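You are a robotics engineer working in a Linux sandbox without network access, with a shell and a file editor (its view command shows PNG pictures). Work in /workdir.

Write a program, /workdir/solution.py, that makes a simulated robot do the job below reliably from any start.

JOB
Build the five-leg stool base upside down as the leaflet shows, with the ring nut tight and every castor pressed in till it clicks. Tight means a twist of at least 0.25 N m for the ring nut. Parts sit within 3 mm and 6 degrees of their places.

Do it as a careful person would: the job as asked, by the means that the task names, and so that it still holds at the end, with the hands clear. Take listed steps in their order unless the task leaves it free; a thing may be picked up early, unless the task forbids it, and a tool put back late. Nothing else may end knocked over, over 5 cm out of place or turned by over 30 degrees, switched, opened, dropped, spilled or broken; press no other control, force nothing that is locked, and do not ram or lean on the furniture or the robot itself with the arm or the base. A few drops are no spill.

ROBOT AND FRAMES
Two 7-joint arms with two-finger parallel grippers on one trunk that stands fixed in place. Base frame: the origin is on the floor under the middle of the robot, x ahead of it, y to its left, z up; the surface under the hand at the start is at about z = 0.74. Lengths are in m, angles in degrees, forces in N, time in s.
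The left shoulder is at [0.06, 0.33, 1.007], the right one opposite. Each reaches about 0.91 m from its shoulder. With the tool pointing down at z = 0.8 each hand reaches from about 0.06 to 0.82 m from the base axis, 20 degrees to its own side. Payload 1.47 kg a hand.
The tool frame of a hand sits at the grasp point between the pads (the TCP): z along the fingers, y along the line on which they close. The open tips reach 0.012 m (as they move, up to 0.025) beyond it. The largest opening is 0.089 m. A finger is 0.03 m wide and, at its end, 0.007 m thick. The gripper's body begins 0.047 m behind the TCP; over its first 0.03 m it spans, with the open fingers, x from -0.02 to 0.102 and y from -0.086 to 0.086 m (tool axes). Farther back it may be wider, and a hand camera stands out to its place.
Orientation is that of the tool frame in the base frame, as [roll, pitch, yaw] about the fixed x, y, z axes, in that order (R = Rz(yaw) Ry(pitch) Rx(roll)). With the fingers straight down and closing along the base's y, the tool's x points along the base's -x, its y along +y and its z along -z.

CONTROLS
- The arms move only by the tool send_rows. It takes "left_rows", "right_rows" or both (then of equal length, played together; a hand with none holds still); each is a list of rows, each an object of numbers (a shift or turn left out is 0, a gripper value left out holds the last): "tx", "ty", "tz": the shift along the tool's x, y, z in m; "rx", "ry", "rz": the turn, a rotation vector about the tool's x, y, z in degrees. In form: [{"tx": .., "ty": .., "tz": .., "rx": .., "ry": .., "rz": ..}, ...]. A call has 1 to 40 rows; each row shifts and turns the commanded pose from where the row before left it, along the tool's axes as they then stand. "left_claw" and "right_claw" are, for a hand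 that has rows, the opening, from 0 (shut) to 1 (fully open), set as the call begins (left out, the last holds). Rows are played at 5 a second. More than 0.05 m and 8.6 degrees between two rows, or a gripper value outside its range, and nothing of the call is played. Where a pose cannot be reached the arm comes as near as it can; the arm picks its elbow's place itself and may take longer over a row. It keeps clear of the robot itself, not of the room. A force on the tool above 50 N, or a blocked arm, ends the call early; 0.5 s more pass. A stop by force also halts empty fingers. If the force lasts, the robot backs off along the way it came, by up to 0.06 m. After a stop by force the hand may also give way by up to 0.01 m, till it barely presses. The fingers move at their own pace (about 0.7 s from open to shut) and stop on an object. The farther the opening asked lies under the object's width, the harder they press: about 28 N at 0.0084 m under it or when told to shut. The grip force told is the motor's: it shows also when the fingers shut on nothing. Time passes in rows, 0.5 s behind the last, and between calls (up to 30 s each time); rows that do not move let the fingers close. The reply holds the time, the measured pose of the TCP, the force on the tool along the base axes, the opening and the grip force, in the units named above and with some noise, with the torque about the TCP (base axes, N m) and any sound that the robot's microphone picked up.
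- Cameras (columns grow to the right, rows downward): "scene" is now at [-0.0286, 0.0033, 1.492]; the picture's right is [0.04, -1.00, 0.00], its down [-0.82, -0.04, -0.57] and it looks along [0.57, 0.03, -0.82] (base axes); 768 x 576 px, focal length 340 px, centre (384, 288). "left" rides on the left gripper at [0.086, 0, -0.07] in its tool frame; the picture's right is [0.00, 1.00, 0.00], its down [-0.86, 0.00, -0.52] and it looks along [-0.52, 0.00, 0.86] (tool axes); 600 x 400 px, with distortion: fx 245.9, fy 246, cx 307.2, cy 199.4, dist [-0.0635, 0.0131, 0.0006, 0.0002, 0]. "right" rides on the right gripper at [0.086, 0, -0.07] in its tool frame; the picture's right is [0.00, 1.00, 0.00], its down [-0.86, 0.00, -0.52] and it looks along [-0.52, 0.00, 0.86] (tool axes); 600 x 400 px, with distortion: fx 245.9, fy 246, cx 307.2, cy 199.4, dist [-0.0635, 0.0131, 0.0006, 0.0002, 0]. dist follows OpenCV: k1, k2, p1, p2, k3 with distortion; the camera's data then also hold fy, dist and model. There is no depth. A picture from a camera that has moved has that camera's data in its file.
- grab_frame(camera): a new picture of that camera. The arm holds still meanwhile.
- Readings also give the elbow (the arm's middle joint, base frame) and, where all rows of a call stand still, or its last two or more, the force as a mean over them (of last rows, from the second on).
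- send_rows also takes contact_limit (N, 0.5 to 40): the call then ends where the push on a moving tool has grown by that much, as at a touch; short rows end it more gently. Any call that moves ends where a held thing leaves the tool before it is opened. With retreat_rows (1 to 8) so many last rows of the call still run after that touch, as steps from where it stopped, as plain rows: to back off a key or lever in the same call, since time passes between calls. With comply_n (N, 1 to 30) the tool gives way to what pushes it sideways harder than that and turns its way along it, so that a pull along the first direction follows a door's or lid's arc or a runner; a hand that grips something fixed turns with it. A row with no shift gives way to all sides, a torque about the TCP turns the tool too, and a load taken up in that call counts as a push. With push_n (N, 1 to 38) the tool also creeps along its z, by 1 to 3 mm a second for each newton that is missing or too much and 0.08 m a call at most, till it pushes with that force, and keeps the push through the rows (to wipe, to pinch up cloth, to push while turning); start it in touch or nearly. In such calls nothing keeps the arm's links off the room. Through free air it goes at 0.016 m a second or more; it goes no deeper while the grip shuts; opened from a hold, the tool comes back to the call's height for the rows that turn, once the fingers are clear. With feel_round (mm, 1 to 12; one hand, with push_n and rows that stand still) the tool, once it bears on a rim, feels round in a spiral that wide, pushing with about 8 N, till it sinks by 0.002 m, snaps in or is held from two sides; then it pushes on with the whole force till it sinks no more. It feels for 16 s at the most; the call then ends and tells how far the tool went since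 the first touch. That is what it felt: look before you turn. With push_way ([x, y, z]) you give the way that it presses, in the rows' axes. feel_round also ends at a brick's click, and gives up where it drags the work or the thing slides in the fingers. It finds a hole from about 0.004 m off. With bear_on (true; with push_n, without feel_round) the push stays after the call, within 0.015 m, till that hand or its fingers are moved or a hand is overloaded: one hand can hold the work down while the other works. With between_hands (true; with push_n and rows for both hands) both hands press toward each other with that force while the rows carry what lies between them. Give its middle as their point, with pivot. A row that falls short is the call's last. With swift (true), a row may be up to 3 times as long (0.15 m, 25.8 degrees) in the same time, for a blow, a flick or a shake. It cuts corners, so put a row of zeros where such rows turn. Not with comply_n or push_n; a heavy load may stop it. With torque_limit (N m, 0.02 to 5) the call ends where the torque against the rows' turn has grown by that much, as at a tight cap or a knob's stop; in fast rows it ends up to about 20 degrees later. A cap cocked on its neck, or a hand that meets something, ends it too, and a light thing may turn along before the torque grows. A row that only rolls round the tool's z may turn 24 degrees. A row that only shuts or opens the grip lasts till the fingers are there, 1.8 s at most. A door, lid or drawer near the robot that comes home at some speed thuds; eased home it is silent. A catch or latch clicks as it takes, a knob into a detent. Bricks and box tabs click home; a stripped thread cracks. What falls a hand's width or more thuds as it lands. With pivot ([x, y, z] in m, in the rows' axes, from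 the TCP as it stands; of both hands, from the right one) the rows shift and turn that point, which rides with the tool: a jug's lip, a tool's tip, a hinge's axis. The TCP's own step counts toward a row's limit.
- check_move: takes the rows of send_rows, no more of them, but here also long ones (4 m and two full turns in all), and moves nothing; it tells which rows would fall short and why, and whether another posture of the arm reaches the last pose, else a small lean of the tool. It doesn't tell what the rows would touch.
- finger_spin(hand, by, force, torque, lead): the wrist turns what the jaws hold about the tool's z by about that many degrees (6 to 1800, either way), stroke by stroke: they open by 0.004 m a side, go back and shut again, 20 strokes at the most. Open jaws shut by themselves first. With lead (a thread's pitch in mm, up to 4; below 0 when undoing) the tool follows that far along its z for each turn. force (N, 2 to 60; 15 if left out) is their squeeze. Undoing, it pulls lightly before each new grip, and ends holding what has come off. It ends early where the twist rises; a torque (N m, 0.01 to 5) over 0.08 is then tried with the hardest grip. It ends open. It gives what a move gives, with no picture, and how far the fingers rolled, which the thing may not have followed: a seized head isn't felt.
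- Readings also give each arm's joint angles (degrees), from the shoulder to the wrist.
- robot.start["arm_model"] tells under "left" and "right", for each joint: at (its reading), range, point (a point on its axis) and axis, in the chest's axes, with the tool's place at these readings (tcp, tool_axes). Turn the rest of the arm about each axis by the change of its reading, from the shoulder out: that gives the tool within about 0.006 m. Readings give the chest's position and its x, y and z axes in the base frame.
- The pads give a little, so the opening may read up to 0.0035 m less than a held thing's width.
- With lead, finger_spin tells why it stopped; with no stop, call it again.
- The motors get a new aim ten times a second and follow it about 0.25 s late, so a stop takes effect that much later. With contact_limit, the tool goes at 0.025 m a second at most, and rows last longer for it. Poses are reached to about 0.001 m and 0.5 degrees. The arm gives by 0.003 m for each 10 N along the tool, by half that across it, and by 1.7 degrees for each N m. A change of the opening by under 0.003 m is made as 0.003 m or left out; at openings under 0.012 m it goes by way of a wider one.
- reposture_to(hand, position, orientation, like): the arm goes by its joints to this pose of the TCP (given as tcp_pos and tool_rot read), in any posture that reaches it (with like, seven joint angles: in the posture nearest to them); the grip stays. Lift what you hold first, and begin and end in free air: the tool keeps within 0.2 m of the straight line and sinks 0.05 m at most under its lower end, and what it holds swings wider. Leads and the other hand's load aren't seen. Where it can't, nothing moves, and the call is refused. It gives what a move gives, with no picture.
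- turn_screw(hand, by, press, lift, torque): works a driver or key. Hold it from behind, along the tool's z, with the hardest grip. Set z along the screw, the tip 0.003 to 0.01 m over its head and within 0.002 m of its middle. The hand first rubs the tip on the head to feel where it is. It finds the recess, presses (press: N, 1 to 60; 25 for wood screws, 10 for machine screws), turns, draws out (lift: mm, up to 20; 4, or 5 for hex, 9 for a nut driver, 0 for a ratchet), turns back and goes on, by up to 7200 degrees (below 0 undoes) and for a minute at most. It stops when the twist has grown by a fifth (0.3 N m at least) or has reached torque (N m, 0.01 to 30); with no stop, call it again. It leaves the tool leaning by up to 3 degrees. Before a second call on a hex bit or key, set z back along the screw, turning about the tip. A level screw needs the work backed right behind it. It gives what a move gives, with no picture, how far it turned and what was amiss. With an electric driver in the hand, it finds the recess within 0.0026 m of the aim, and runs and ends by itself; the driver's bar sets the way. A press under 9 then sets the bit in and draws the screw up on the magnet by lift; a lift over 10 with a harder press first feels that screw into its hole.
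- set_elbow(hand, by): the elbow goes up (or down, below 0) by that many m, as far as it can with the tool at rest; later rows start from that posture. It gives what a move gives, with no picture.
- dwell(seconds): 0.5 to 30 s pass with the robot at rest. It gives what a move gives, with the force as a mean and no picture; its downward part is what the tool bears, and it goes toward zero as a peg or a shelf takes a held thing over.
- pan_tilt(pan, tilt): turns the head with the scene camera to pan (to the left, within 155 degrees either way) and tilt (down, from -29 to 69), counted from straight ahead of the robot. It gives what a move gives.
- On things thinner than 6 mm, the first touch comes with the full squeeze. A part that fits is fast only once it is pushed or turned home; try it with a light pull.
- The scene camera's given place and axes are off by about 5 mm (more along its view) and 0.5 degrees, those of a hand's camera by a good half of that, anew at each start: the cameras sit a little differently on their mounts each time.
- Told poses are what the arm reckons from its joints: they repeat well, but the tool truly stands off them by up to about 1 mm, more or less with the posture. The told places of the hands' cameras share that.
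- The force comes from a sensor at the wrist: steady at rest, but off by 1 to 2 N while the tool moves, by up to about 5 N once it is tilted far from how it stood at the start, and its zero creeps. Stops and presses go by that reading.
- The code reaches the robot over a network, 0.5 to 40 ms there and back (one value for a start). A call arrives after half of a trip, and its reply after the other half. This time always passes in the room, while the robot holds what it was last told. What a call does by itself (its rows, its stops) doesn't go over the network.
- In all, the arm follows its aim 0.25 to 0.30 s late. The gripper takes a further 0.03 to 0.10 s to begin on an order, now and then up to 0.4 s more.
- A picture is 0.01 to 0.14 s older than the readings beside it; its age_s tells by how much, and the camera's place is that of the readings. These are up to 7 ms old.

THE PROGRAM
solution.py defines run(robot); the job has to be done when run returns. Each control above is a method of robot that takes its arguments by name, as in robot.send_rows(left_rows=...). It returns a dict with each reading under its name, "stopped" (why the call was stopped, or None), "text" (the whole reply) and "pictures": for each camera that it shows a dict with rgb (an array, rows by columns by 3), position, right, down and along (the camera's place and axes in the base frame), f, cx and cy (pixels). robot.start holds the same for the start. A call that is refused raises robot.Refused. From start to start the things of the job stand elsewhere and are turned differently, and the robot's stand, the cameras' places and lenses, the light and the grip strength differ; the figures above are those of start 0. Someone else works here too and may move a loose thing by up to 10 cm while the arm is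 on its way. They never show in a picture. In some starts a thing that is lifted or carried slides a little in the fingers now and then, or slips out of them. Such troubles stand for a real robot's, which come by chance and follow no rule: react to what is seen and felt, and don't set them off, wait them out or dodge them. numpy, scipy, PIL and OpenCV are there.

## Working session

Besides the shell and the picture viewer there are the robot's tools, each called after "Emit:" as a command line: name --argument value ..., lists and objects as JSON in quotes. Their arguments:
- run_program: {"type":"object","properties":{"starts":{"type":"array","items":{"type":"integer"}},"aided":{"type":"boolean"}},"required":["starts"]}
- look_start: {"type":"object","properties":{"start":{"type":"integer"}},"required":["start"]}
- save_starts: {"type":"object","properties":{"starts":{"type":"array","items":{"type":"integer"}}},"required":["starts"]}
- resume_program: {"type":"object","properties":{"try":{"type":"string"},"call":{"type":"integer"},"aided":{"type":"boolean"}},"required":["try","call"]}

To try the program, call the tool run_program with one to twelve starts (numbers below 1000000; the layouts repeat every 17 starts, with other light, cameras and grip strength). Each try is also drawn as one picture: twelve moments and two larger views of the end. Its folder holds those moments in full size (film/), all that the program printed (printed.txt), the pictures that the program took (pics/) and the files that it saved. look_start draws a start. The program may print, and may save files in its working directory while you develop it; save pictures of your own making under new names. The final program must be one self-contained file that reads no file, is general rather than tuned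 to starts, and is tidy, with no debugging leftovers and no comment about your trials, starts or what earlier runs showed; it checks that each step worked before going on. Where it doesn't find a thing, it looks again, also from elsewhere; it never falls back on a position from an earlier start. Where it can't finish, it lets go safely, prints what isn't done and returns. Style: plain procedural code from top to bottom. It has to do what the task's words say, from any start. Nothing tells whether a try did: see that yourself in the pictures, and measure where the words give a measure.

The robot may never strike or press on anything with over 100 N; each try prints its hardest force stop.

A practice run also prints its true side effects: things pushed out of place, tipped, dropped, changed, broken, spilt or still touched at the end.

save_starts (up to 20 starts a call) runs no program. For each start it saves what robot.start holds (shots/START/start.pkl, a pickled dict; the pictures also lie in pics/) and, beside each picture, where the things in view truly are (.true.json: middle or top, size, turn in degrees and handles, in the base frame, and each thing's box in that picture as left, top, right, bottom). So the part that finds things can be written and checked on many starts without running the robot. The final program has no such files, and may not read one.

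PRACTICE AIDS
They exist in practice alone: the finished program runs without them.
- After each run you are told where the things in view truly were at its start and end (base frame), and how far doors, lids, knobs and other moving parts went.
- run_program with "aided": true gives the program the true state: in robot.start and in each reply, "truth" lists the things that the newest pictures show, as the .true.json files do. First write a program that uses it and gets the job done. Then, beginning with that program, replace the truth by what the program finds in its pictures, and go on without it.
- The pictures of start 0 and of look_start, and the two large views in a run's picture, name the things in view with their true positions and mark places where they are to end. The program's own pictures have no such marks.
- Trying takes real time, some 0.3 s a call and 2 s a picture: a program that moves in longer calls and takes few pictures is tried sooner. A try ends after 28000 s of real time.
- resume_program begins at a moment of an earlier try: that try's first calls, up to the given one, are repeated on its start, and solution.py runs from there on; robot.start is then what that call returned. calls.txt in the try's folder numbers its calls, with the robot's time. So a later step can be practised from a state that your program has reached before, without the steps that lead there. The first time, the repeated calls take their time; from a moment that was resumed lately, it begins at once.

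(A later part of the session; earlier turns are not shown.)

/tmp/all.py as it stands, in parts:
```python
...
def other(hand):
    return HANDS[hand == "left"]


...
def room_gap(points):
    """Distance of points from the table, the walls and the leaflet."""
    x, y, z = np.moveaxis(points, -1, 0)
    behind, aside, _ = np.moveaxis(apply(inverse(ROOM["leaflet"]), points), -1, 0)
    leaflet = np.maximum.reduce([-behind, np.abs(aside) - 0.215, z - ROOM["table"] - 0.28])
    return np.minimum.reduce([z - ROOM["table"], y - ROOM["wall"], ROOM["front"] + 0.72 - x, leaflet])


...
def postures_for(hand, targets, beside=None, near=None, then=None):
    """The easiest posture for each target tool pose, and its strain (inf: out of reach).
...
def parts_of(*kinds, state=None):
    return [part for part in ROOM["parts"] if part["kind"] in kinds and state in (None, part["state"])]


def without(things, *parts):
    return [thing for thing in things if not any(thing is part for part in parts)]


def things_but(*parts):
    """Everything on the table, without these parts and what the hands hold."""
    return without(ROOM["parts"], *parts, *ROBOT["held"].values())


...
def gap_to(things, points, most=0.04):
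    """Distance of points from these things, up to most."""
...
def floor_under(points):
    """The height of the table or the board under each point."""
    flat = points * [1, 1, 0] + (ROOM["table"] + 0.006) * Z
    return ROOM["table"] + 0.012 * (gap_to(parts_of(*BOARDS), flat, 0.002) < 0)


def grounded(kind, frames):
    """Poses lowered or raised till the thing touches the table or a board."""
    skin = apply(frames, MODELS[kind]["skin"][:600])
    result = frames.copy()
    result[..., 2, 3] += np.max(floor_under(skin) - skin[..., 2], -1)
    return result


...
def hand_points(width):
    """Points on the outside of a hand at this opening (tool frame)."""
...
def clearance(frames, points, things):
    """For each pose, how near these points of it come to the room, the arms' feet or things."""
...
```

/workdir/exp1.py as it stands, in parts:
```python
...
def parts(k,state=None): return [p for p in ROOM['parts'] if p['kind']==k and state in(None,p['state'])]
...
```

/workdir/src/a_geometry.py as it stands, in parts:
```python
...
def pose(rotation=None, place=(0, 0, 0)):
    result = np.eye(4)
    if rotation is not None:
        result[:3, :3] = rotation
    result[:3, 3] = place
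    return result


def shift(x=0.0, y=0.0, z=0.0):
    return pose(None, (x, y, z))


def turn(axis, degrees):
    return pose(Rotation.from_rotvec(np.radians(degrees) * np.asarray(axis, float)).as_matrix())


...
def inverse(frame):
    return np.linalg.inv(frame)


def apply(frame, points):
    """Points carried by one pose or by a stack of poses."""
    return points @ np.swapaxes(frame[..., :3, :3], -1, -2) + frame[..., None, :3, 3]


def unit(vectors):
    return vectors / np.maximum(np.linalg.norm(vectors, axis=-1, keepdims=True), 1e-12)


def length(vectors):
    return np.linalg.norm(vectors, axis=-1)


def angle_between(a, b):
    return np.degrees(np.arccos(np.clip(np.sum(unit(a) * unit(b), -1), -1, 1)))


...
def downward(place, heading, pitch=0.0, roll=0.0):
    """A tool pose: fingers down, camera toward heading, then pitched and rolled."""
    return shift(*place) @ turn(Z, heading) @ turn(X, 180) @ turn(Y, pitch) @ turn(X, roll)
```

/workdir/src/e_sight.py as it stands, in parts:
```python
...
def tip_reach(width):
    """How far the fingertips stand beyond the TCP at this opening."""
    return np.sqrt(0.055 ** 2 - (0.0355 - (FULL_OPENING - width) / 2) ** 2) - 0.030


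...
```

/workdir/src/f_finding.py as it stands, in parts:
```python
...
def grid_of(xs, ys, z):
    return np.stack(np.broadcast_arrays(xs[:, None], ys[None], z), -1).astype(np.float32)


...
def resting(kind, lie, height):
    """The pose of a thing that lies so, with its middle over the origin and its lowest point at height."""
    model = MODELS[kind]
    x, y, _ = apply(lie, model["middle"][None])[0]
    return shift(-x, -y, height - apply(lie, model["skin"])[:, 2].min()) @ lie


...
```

View /workdir/v/a.png

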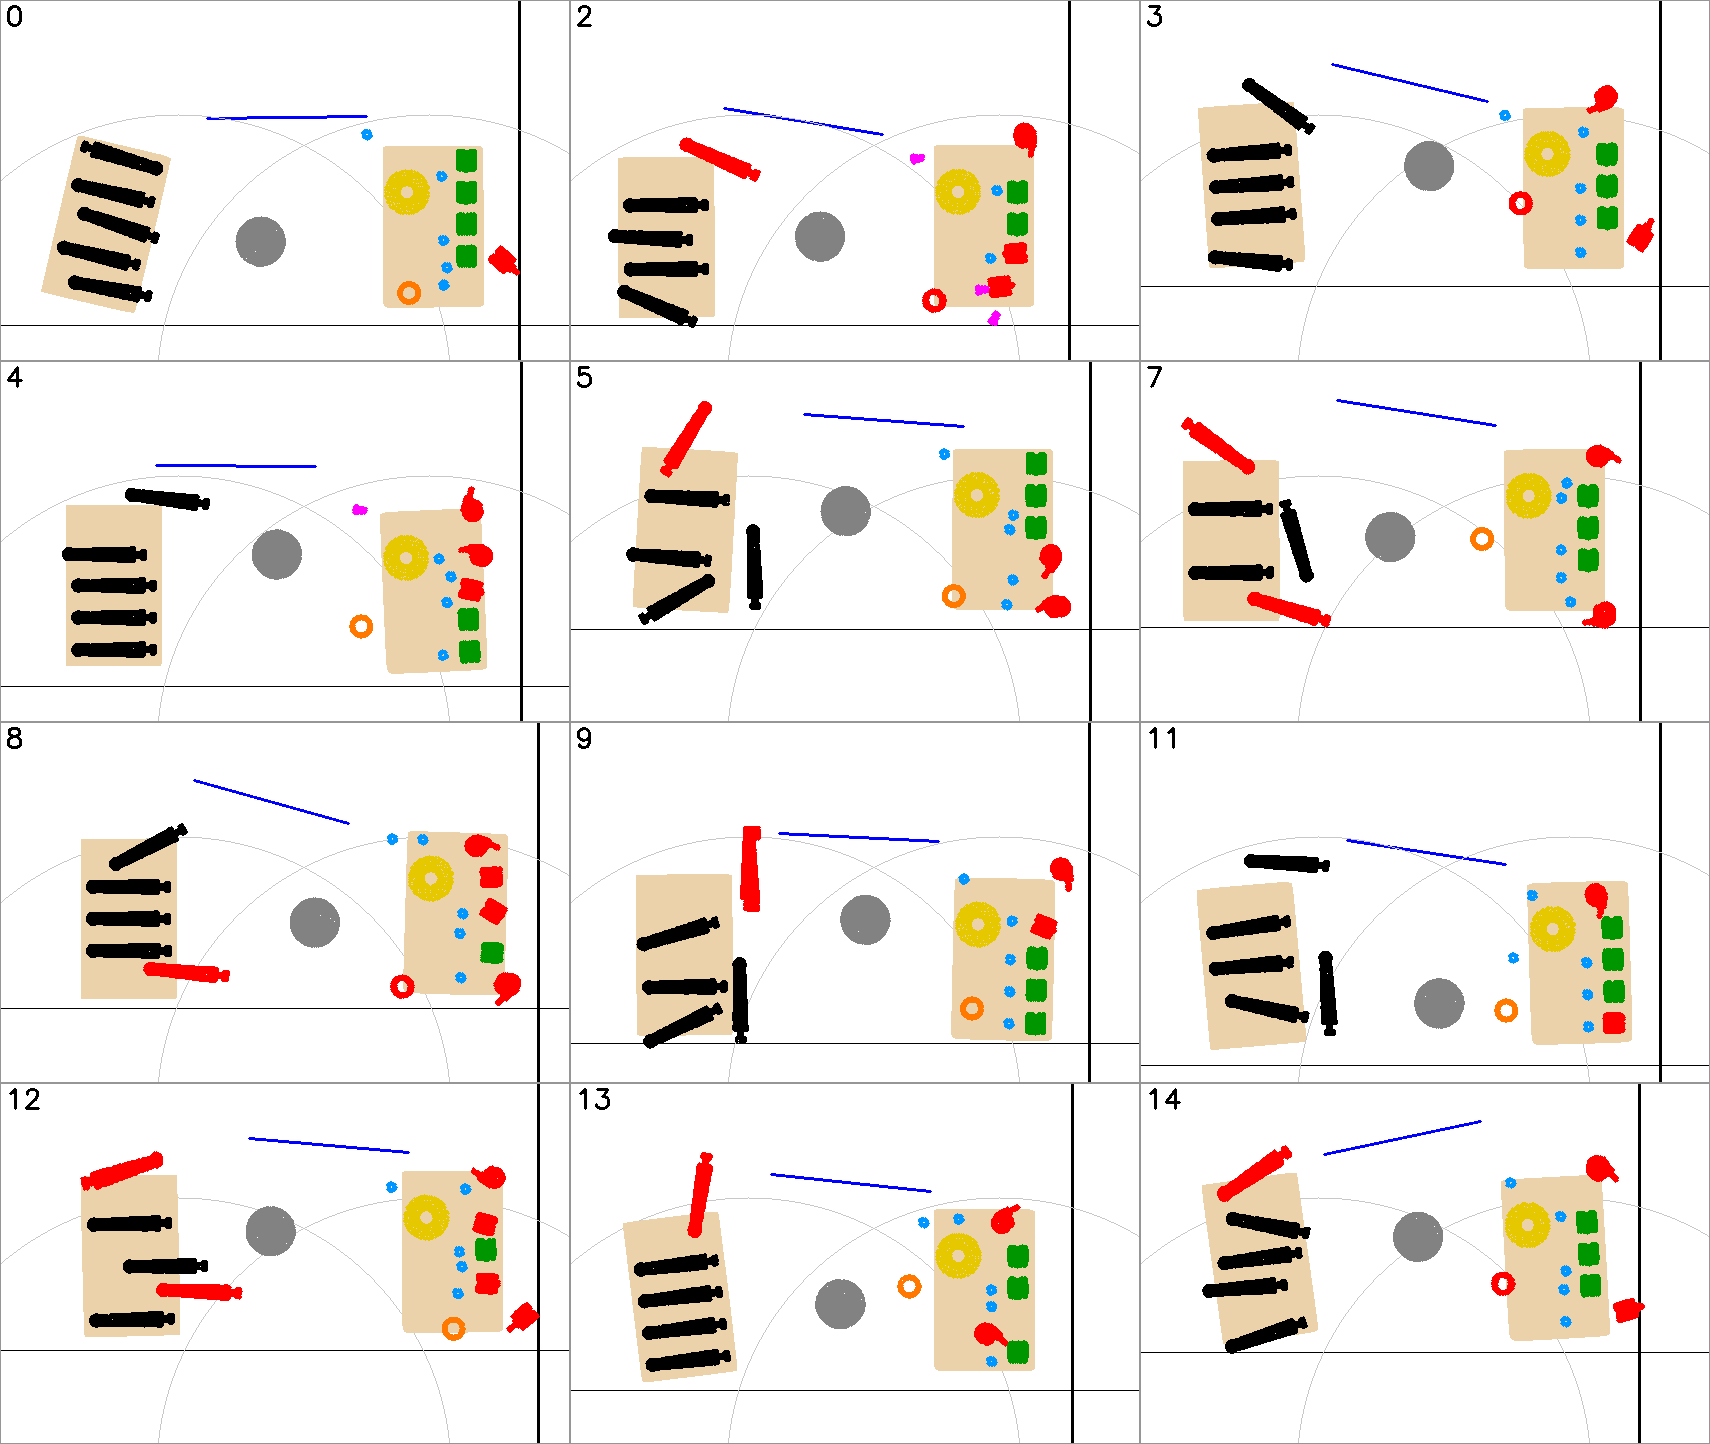

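```bash
cd /workdir
cat > src/h_grasps.py <<'EOF'
# ---------------------------------------------------------------- choosing grasps

ROUND = range(0, 360, 15)
STOP_COST = 3.0


def pinch(frame, width, depth, cost, use="fit", aside=0.0, spare=0.012):
    """A grasp whose pads close on the origin of frame, with the tips depth beyond it.

    Its use is to fit the part, only to carry it, to pass it to the other hand, or to fetch it from a bad place.
    """
    return {"pose": frame @ shift(aside, 0, depth - tip_reach(width)), "width": width, "open": width + spare,
            "cost": cost, "use": use}


def leg_grasps():
    grasps = []
    for x in (0.072, 0.1, 0.13, 0.16):
        width, top, cost = 0.0385 - 0.06 * x, 0.0488 - 0.121 * x, ((x - 0.085) / 0.06) ** 2
        for heading in (180, 0):
            for pitch in (-15, 0, 15, 30, 45):
                frame = downward((x, 0, top - (0.012 if x < 0.11 else 0.008)), heading, pitch)
                use = "fit" if x < 0.08 and 0 <= pitch <= 30 else "carry"
                grasps.append(pinch(frame, width, 0.011, cost + 1.2 * (heading == 0 and use == "fit"), use))
    for side in (1, -1):
        frame = shift(0.155, 0.006 * side, 0.015) @ turn(X, -90 * side) @ downward((0, 0, 0), 0)
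        grasps.append(pinch(frame, 0.031, 0.011, 1, "pass", spare=0.016))
    return grasps


def insert_grasps():
    grasps = [pinch(downward((0, 0, 0.0283), heading, pitch), 0.0232, 0.007, abs(pitch) / 60)
              for heading in ROUND for pitch in (-15, 0, 15, 30)]
    return grasps + [pinch(downward((0, 0, 0.0283), heading, pitch), 0.0232, 0.005, 1.5, "carry", aside)
                     for heading in ROUND[::2] for pitch in (-50, -35, 45, 60, 80) for aside in (-0.007, 0.007)]


def castor_grasps():
    grasps = []
    for heading in (180, 0):
        for pitch in range(-135, 136, 15):
            use, cost = "fit" if abs(pitch) <= 30 else "carry", min(1, abs(pitch) / 60)
            grasps.append(pinch(downward((0.014, 0, 0.059), heading, pitch), 0.048, 0.012, cost + (heading == 0) / 2, use))
            if abs(pitch) <= 105:
                grasps.append(pinch(downward((0.0175, 0, 0.059), heading + 90, pitch), 0.0545, 0.012, 1, "carry"))
    return grasps


GRASPS = {
    "hub": [pinch(downward((0, 0, 0.064), heading, pitch), 0.0385, 0.011, pitch / 60)
            for heading in ROUND for pitch in (0, 15, 30)],
    "leg": leg_grasps(),
    "plate": [pinch(downward((0, 0, 0.012), heading, pitch), 0.052, 0.0058 - pitch / 4000, pitch / 20)
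              for heading in ROUND for pitch in (0, 10, 20)],
    "nut": [pinch(downward((0, 0, 0.01), heading, pitch), 0.055, 0.0062 - pitch / 4000, pitch / 20)
            for heading in ROUND for pitch in (0, 10, 20, 35)],
    "insert": insert_grasps(),
    "castor": castor_grasps(),
}

# Points of each part round which the fingers may close when none of the grasps above can be had.
HANDLES = {"hub": [(0, 0, 0.064)], "plate": [(0, 0, 0.012)], "nut": [(0, 0, 0.01)],
           "leg": [(x, 0, 0.032 - 0.1 * x) for x in (0.02, 0.05, 0.08, 0.11, 0.14, 0.17)] + [(0.2024, 0, 0.028)],
           "insert": [(0, 0, 0.013), (0, 0, 0.028)], "castor": [(0.0192, 0, 0.059), (0, 0, 0.035), (0, 0, 0.015)]}


def effort(tools, width, things, hands=HANDS):
    """How hard it is for each hand, open to width, to come to each tool pose."""
    _, first, back = np.unique(tools.reshape(-1, 16).round(4) + 0.0, axis=0, return_index=True, return_inverse=True)
    tools, points = tools.reshape(-1, 4, 4)[first], hand_points(width)
    lean = angle_between(tools[:, :3, 2], -Z)
    cost = np.where(lean < 76, (lean / 45) ** 2, np.inf)
    for backed, need in ((0.0, 0.0005), (0.025, 0.003), (0.05, 0.005), (0.075, 0.008)):
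        live = np.isfinite(cost)
        gap = clearance(tools[live] @ shift(z=-backed), points, things)
        cost[live] += np.where(gap > need, (np.maximum(0, need + 0.005 - gap) / 0.005) ** 2, np.inf)
    live, result = np.isfinite(cost), np.array([cost] * len(hands))
    for costs, hand in zip(result, hands):
        costs[live] += postures_for(hand, tools[live], ROBOT["rest"][other(hand)], then=shift(z=0.07) @ tools[live])[1]
        costs += (np.maximum(0, ROBOT["arm"][hand]["side"] * tools[:, 1, 3] - 0.1) / 0.1) ** 2
    return result[:, back.ravel()]


def efforts(frames, grasps, things):
    """The effort for each hand of holding a part at each of these poses with each grasp."""
    result = np.zeros((len(HANDS), len(frames), len(grasps)))
    widths, poses = (np.array([grasp[key] for grasp in grasps]) for key in ("open", "pose"))
    for width in np.unique(widths):
        tools = np.array(frames)[:, None] @ poses[widths == width]
        result[:, :, widths == width] = effort(tools, width, things).reshape(len(HANDS), len(frames), -1)
    return result + [grasp["cost"] for grasp in grasps]


def pick_efforts(part, grasps, things):
    """The effort of each grasp on a part where it is, for each hand; grasps that failed there count more."""
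    cost = efforts([part["pose"]], grasps, things)[:, 0]
    for hand, failed in part["shunned"]:
        tools = part["pose"] @ np.array([grasp["pose"] for grasp in grasps])
        near = (length(tools[:, :3, 3] - failed[:3, 3]) < 0.015) & (np.abs(tools - failed).max((1, 2)) < 0.5)
        cost[HANDS.index(hand), near] += 2
    if holder_of(part):
        cost[HANDS.index(holder_of(part))] = np.inf
        cost[:, ~used_to(grasps, "fit")] = np.inf
    return cost


def fetching_grasps(part):
    """The easiest of all the ways in which the pads meet opposite sides of a part as it lies."""
    model, grasps = MODELS[part["kind"]], []
    turns = pose(part["pose"][:3, :3].T) @ np.array([downward((0, 0, 0), heading, pitch, roll) for heading in ROUND
                                                     for pitch in range(-45, 61, 15) for roll in range(-30, 31, 15)])
    for handle in HANDLES[part["kind"]]:
        near = length(model["skin"] - handle) < 0.045
        points = (model["skin"][near] - handle) @ turns[:, :3, :3]
        normals = model["normals"][near] @ turns[:, :3, :3]
        for depth in (0.011, 0.006):
            between = (np.abs(points[..., 0]) < 0.015) & (points[..., 2] < depth)
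            sides = np.array([np.where(between, side * points[..., 1], -1) for side in (1, -1)])
            reach = sides.max(2)
            touch = (sides > reach[..., None] - 0.001)[..., None]
            spots, ways = ((touch * values).sum(2) / touch.sum(2) for values in (points, normals))
            slant, wedge = angle_between(spots[0] - spots[1], Y), length(ways[0] + ways[1]) / 2
            cost = 1.5 + slant / 15 + wedge / 0.15 + length(handle - model["middle"]) / 0.04 + (depth < 0.01)
            for k in np.flatnonzero((slant < 35) & (wedge < 0.3) & (reach.sum(0) < 0.07)):
                frame = shift(*handle) @ turns[k] @ shift(y=(reach[0, k] - reach[1, k]) / 2)
                grasps.append(pinch(frame, 0.004 * np.ceil(reach[:, k].sum() / 0.004), depth, cost[k], "fetch", spare=0.01))
    cost = pick_efforts(part, grasps, things_but()).min(0)
    return [grasps[k] for k in np.argsort(cost)[:16] if np.isfinite(cost[k])]


def used_to(grasps, *uses):
    return np.array([grasp["use"] in uses for grasp in grasps], bool)


def holder_of(part):
    return next((hand for hand, held in ROBOT["held"].items() if held is part), None)


# ---------------------------------------------------------------- choosing places

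LEG_SEATS = [turn(Z, 72 * k) @ shift(0.035) for k in range(5)]
SOCKET = shift(0.2024)
INSERT_SEAT, CASTOR_SEAT = SOCKET @ shift(z=0.0155), SOCKET @ shift(z=0.0237)


def place_at(seat, base=None, cost=0.0, uses=("fit",), giver=None):
    """A pose for a part, on another part or in the room, and the grasps with which it may be brought there.

    With a giver, the part is held at that pose for the other hand.
    """
    return {"seat": seat, "base": base, "cost": cost, "uses": uses, "giver": giver}


def pose_of(place):
    return place["seat"] if place["base"] is None else place["base"]["pose"] @ place["seat"]


def table_places(kind, things):
    """Places on the table or a board where a part can lie clear of these things."""
    solids, skin = without(things, *parts_of(*BOARDS)), MODELS[kind]["skin"][:150]
    lies = [turn(Y, -129), turn(X, 90), turn(X, -90)] if kind == "castor" else [np.eye(4)]
    if kind == "insert":
        lies.append(turn(Y, 81.5))
    lies = np.array([turn(Z, yaw) @ resting(kind, lie, ROOM["table"]) for lie in lies for yaw in ROUND[::2]])
    spots = grid_of(ROOM["front"] + np.arange(0.07, 0.42, 0.02), np.arange(-0.3, 0.58, 0.02), ROOM["table"] + 0.02)
    spots = spots.reshape(-1, 3)
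    score = gap_to(solids, spots, 0.09) - 0.1 * length(spots[:, :2] - [0.45, 0.0])
    places, used = [], 0
    while used < (4 if kind in ("castor", "insert") else 6) and np.isfinite(score.max()):
        spot = spots[score.argmax()]
        frames = grounded(kind, shift(*spot[:2]) @ lies)
        body = apply(frames, skin)
        wider = body + 0.012 * unit((body - spot) * [1, 1, 0])
        good = (np.ptp(floor_under(np.hstack([body, wider])), axis=1) == 0) & (wider[..., 0].min(1) > ROOM["front"])
        good &= (gap_to(solids, body).min(1) > 0.015) & (room_gap(body + 0.05 * Z).min(1) > 0.04)
        places += [place_at(frame, uses=("fit", "carry", "fetch")) for frame in frames[good]]
        used += good.any()
        score[length(spots - spot) < (0.11 if good.any() else 0.03)] = -np.inf
    return places


def stopovers(part):
    """Places where a part can wait to be taken anew: the table or, for a leg on its side, the other hand."""
    places = table_places(part["kind"], things_but(part))
    if part["kind"] == "leg" and abs(part["pose"][2, 2]) < 0.7:
        for yaw in (-25, 0, 25, 155, 180, 205):
            for roll in (-45, 45):
                frame = shift(0.47, 0, ROOM["table"] + 0.16) @ turn(Z, yaw) @ turn(X, roll) @ shift(-0.11)
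                places.append(place_at(frame, uses=("pass",), giver="right" if frame[1, 2] > 0 else "left"))
    return places


def place_efforts(places, grasps, things):
    """For each hand, place and grasp: the effort of bringing a part there, and that of taking it from there."""
    takes = efforts([pose_of(place) for place in places], grasps, things)
    gives = takes - [grasp["cost"] for grasp in grasps]
    for k, place in enumerate(places):
        gives[:, k, ~used_to(grasps, *place["uses"])] = np.inf
        if place["giver"]:
            side = HANDS.index(place["giver"])
            gives[1 - side, k] = takes[side, k] = takes[1 - side, k, ~used_to(grasps, "fit")] = np.inf
    return gives + np.array([[place["cost"]] for place in places]), takes


def plan(part, goals):
    """The first carry of the easiest way to a goal: hand, grasp, and stopovers with their costs from there on."""
    grasps, things, stops = GRASPS[part["kind"]], things_but(part), []
    picks = pick_efforts(part, grasps, things)
    onward = place_efforts(goals, grasps, things)[0].min(1)
    if (picks + onward).min() > STOP_COST + 1.5 and not holder_of(part):
        stops, extra = stopovers(part), fetching_grasps(part)
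        if extra:
            grasps, picks = grasps + extra, np.hstack([picks, pick_efforts(part, extra, things)])
            onward = np.hstack([onward, place_efforts(goals, extra, things)[0].min(1)])
    if stops:
        gives, takes = place_efforts(stops, grasps, things)
        for _ in range(3):
            values = (takes + onward[:, None]).min((0, 2)) + STOP_COST
            onward = np.minimum(onward, (gives + values[:, None]).min(1))
        stops = [{**stop, "cost": value} for stop, value in zip(stops, values) if np.isfinite(value)]
    total = picks + onward
    if np.isinf(total.min()):
        return None
    side, best = np.unravel_index(total.argmin(), total.shape)
    return HANDS[side], grasps[best], stops


def by_ease(hand, places):
    """The places to which the hand can bring the part as it now holds it, the easiest first."""
    part = ROBOT["held"][hand]
    places = [place for place in places if place["giver"] in (None, hand) and part["grasp"]["use"] in place["uses"]]
    if not places:
        return []
    tools = np.array([pose_of(place) for place in places]) @ inverse(part["in_hand"])
    cost = effort(tools, part["grasp"]["open"], things_but(), [hand])[0] + [place["cost"] for place in places]
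    return [places[k] for k in np.argsort(cost) if np.isfinite(cost[k])]
EOF
```

```text
(no output)
```

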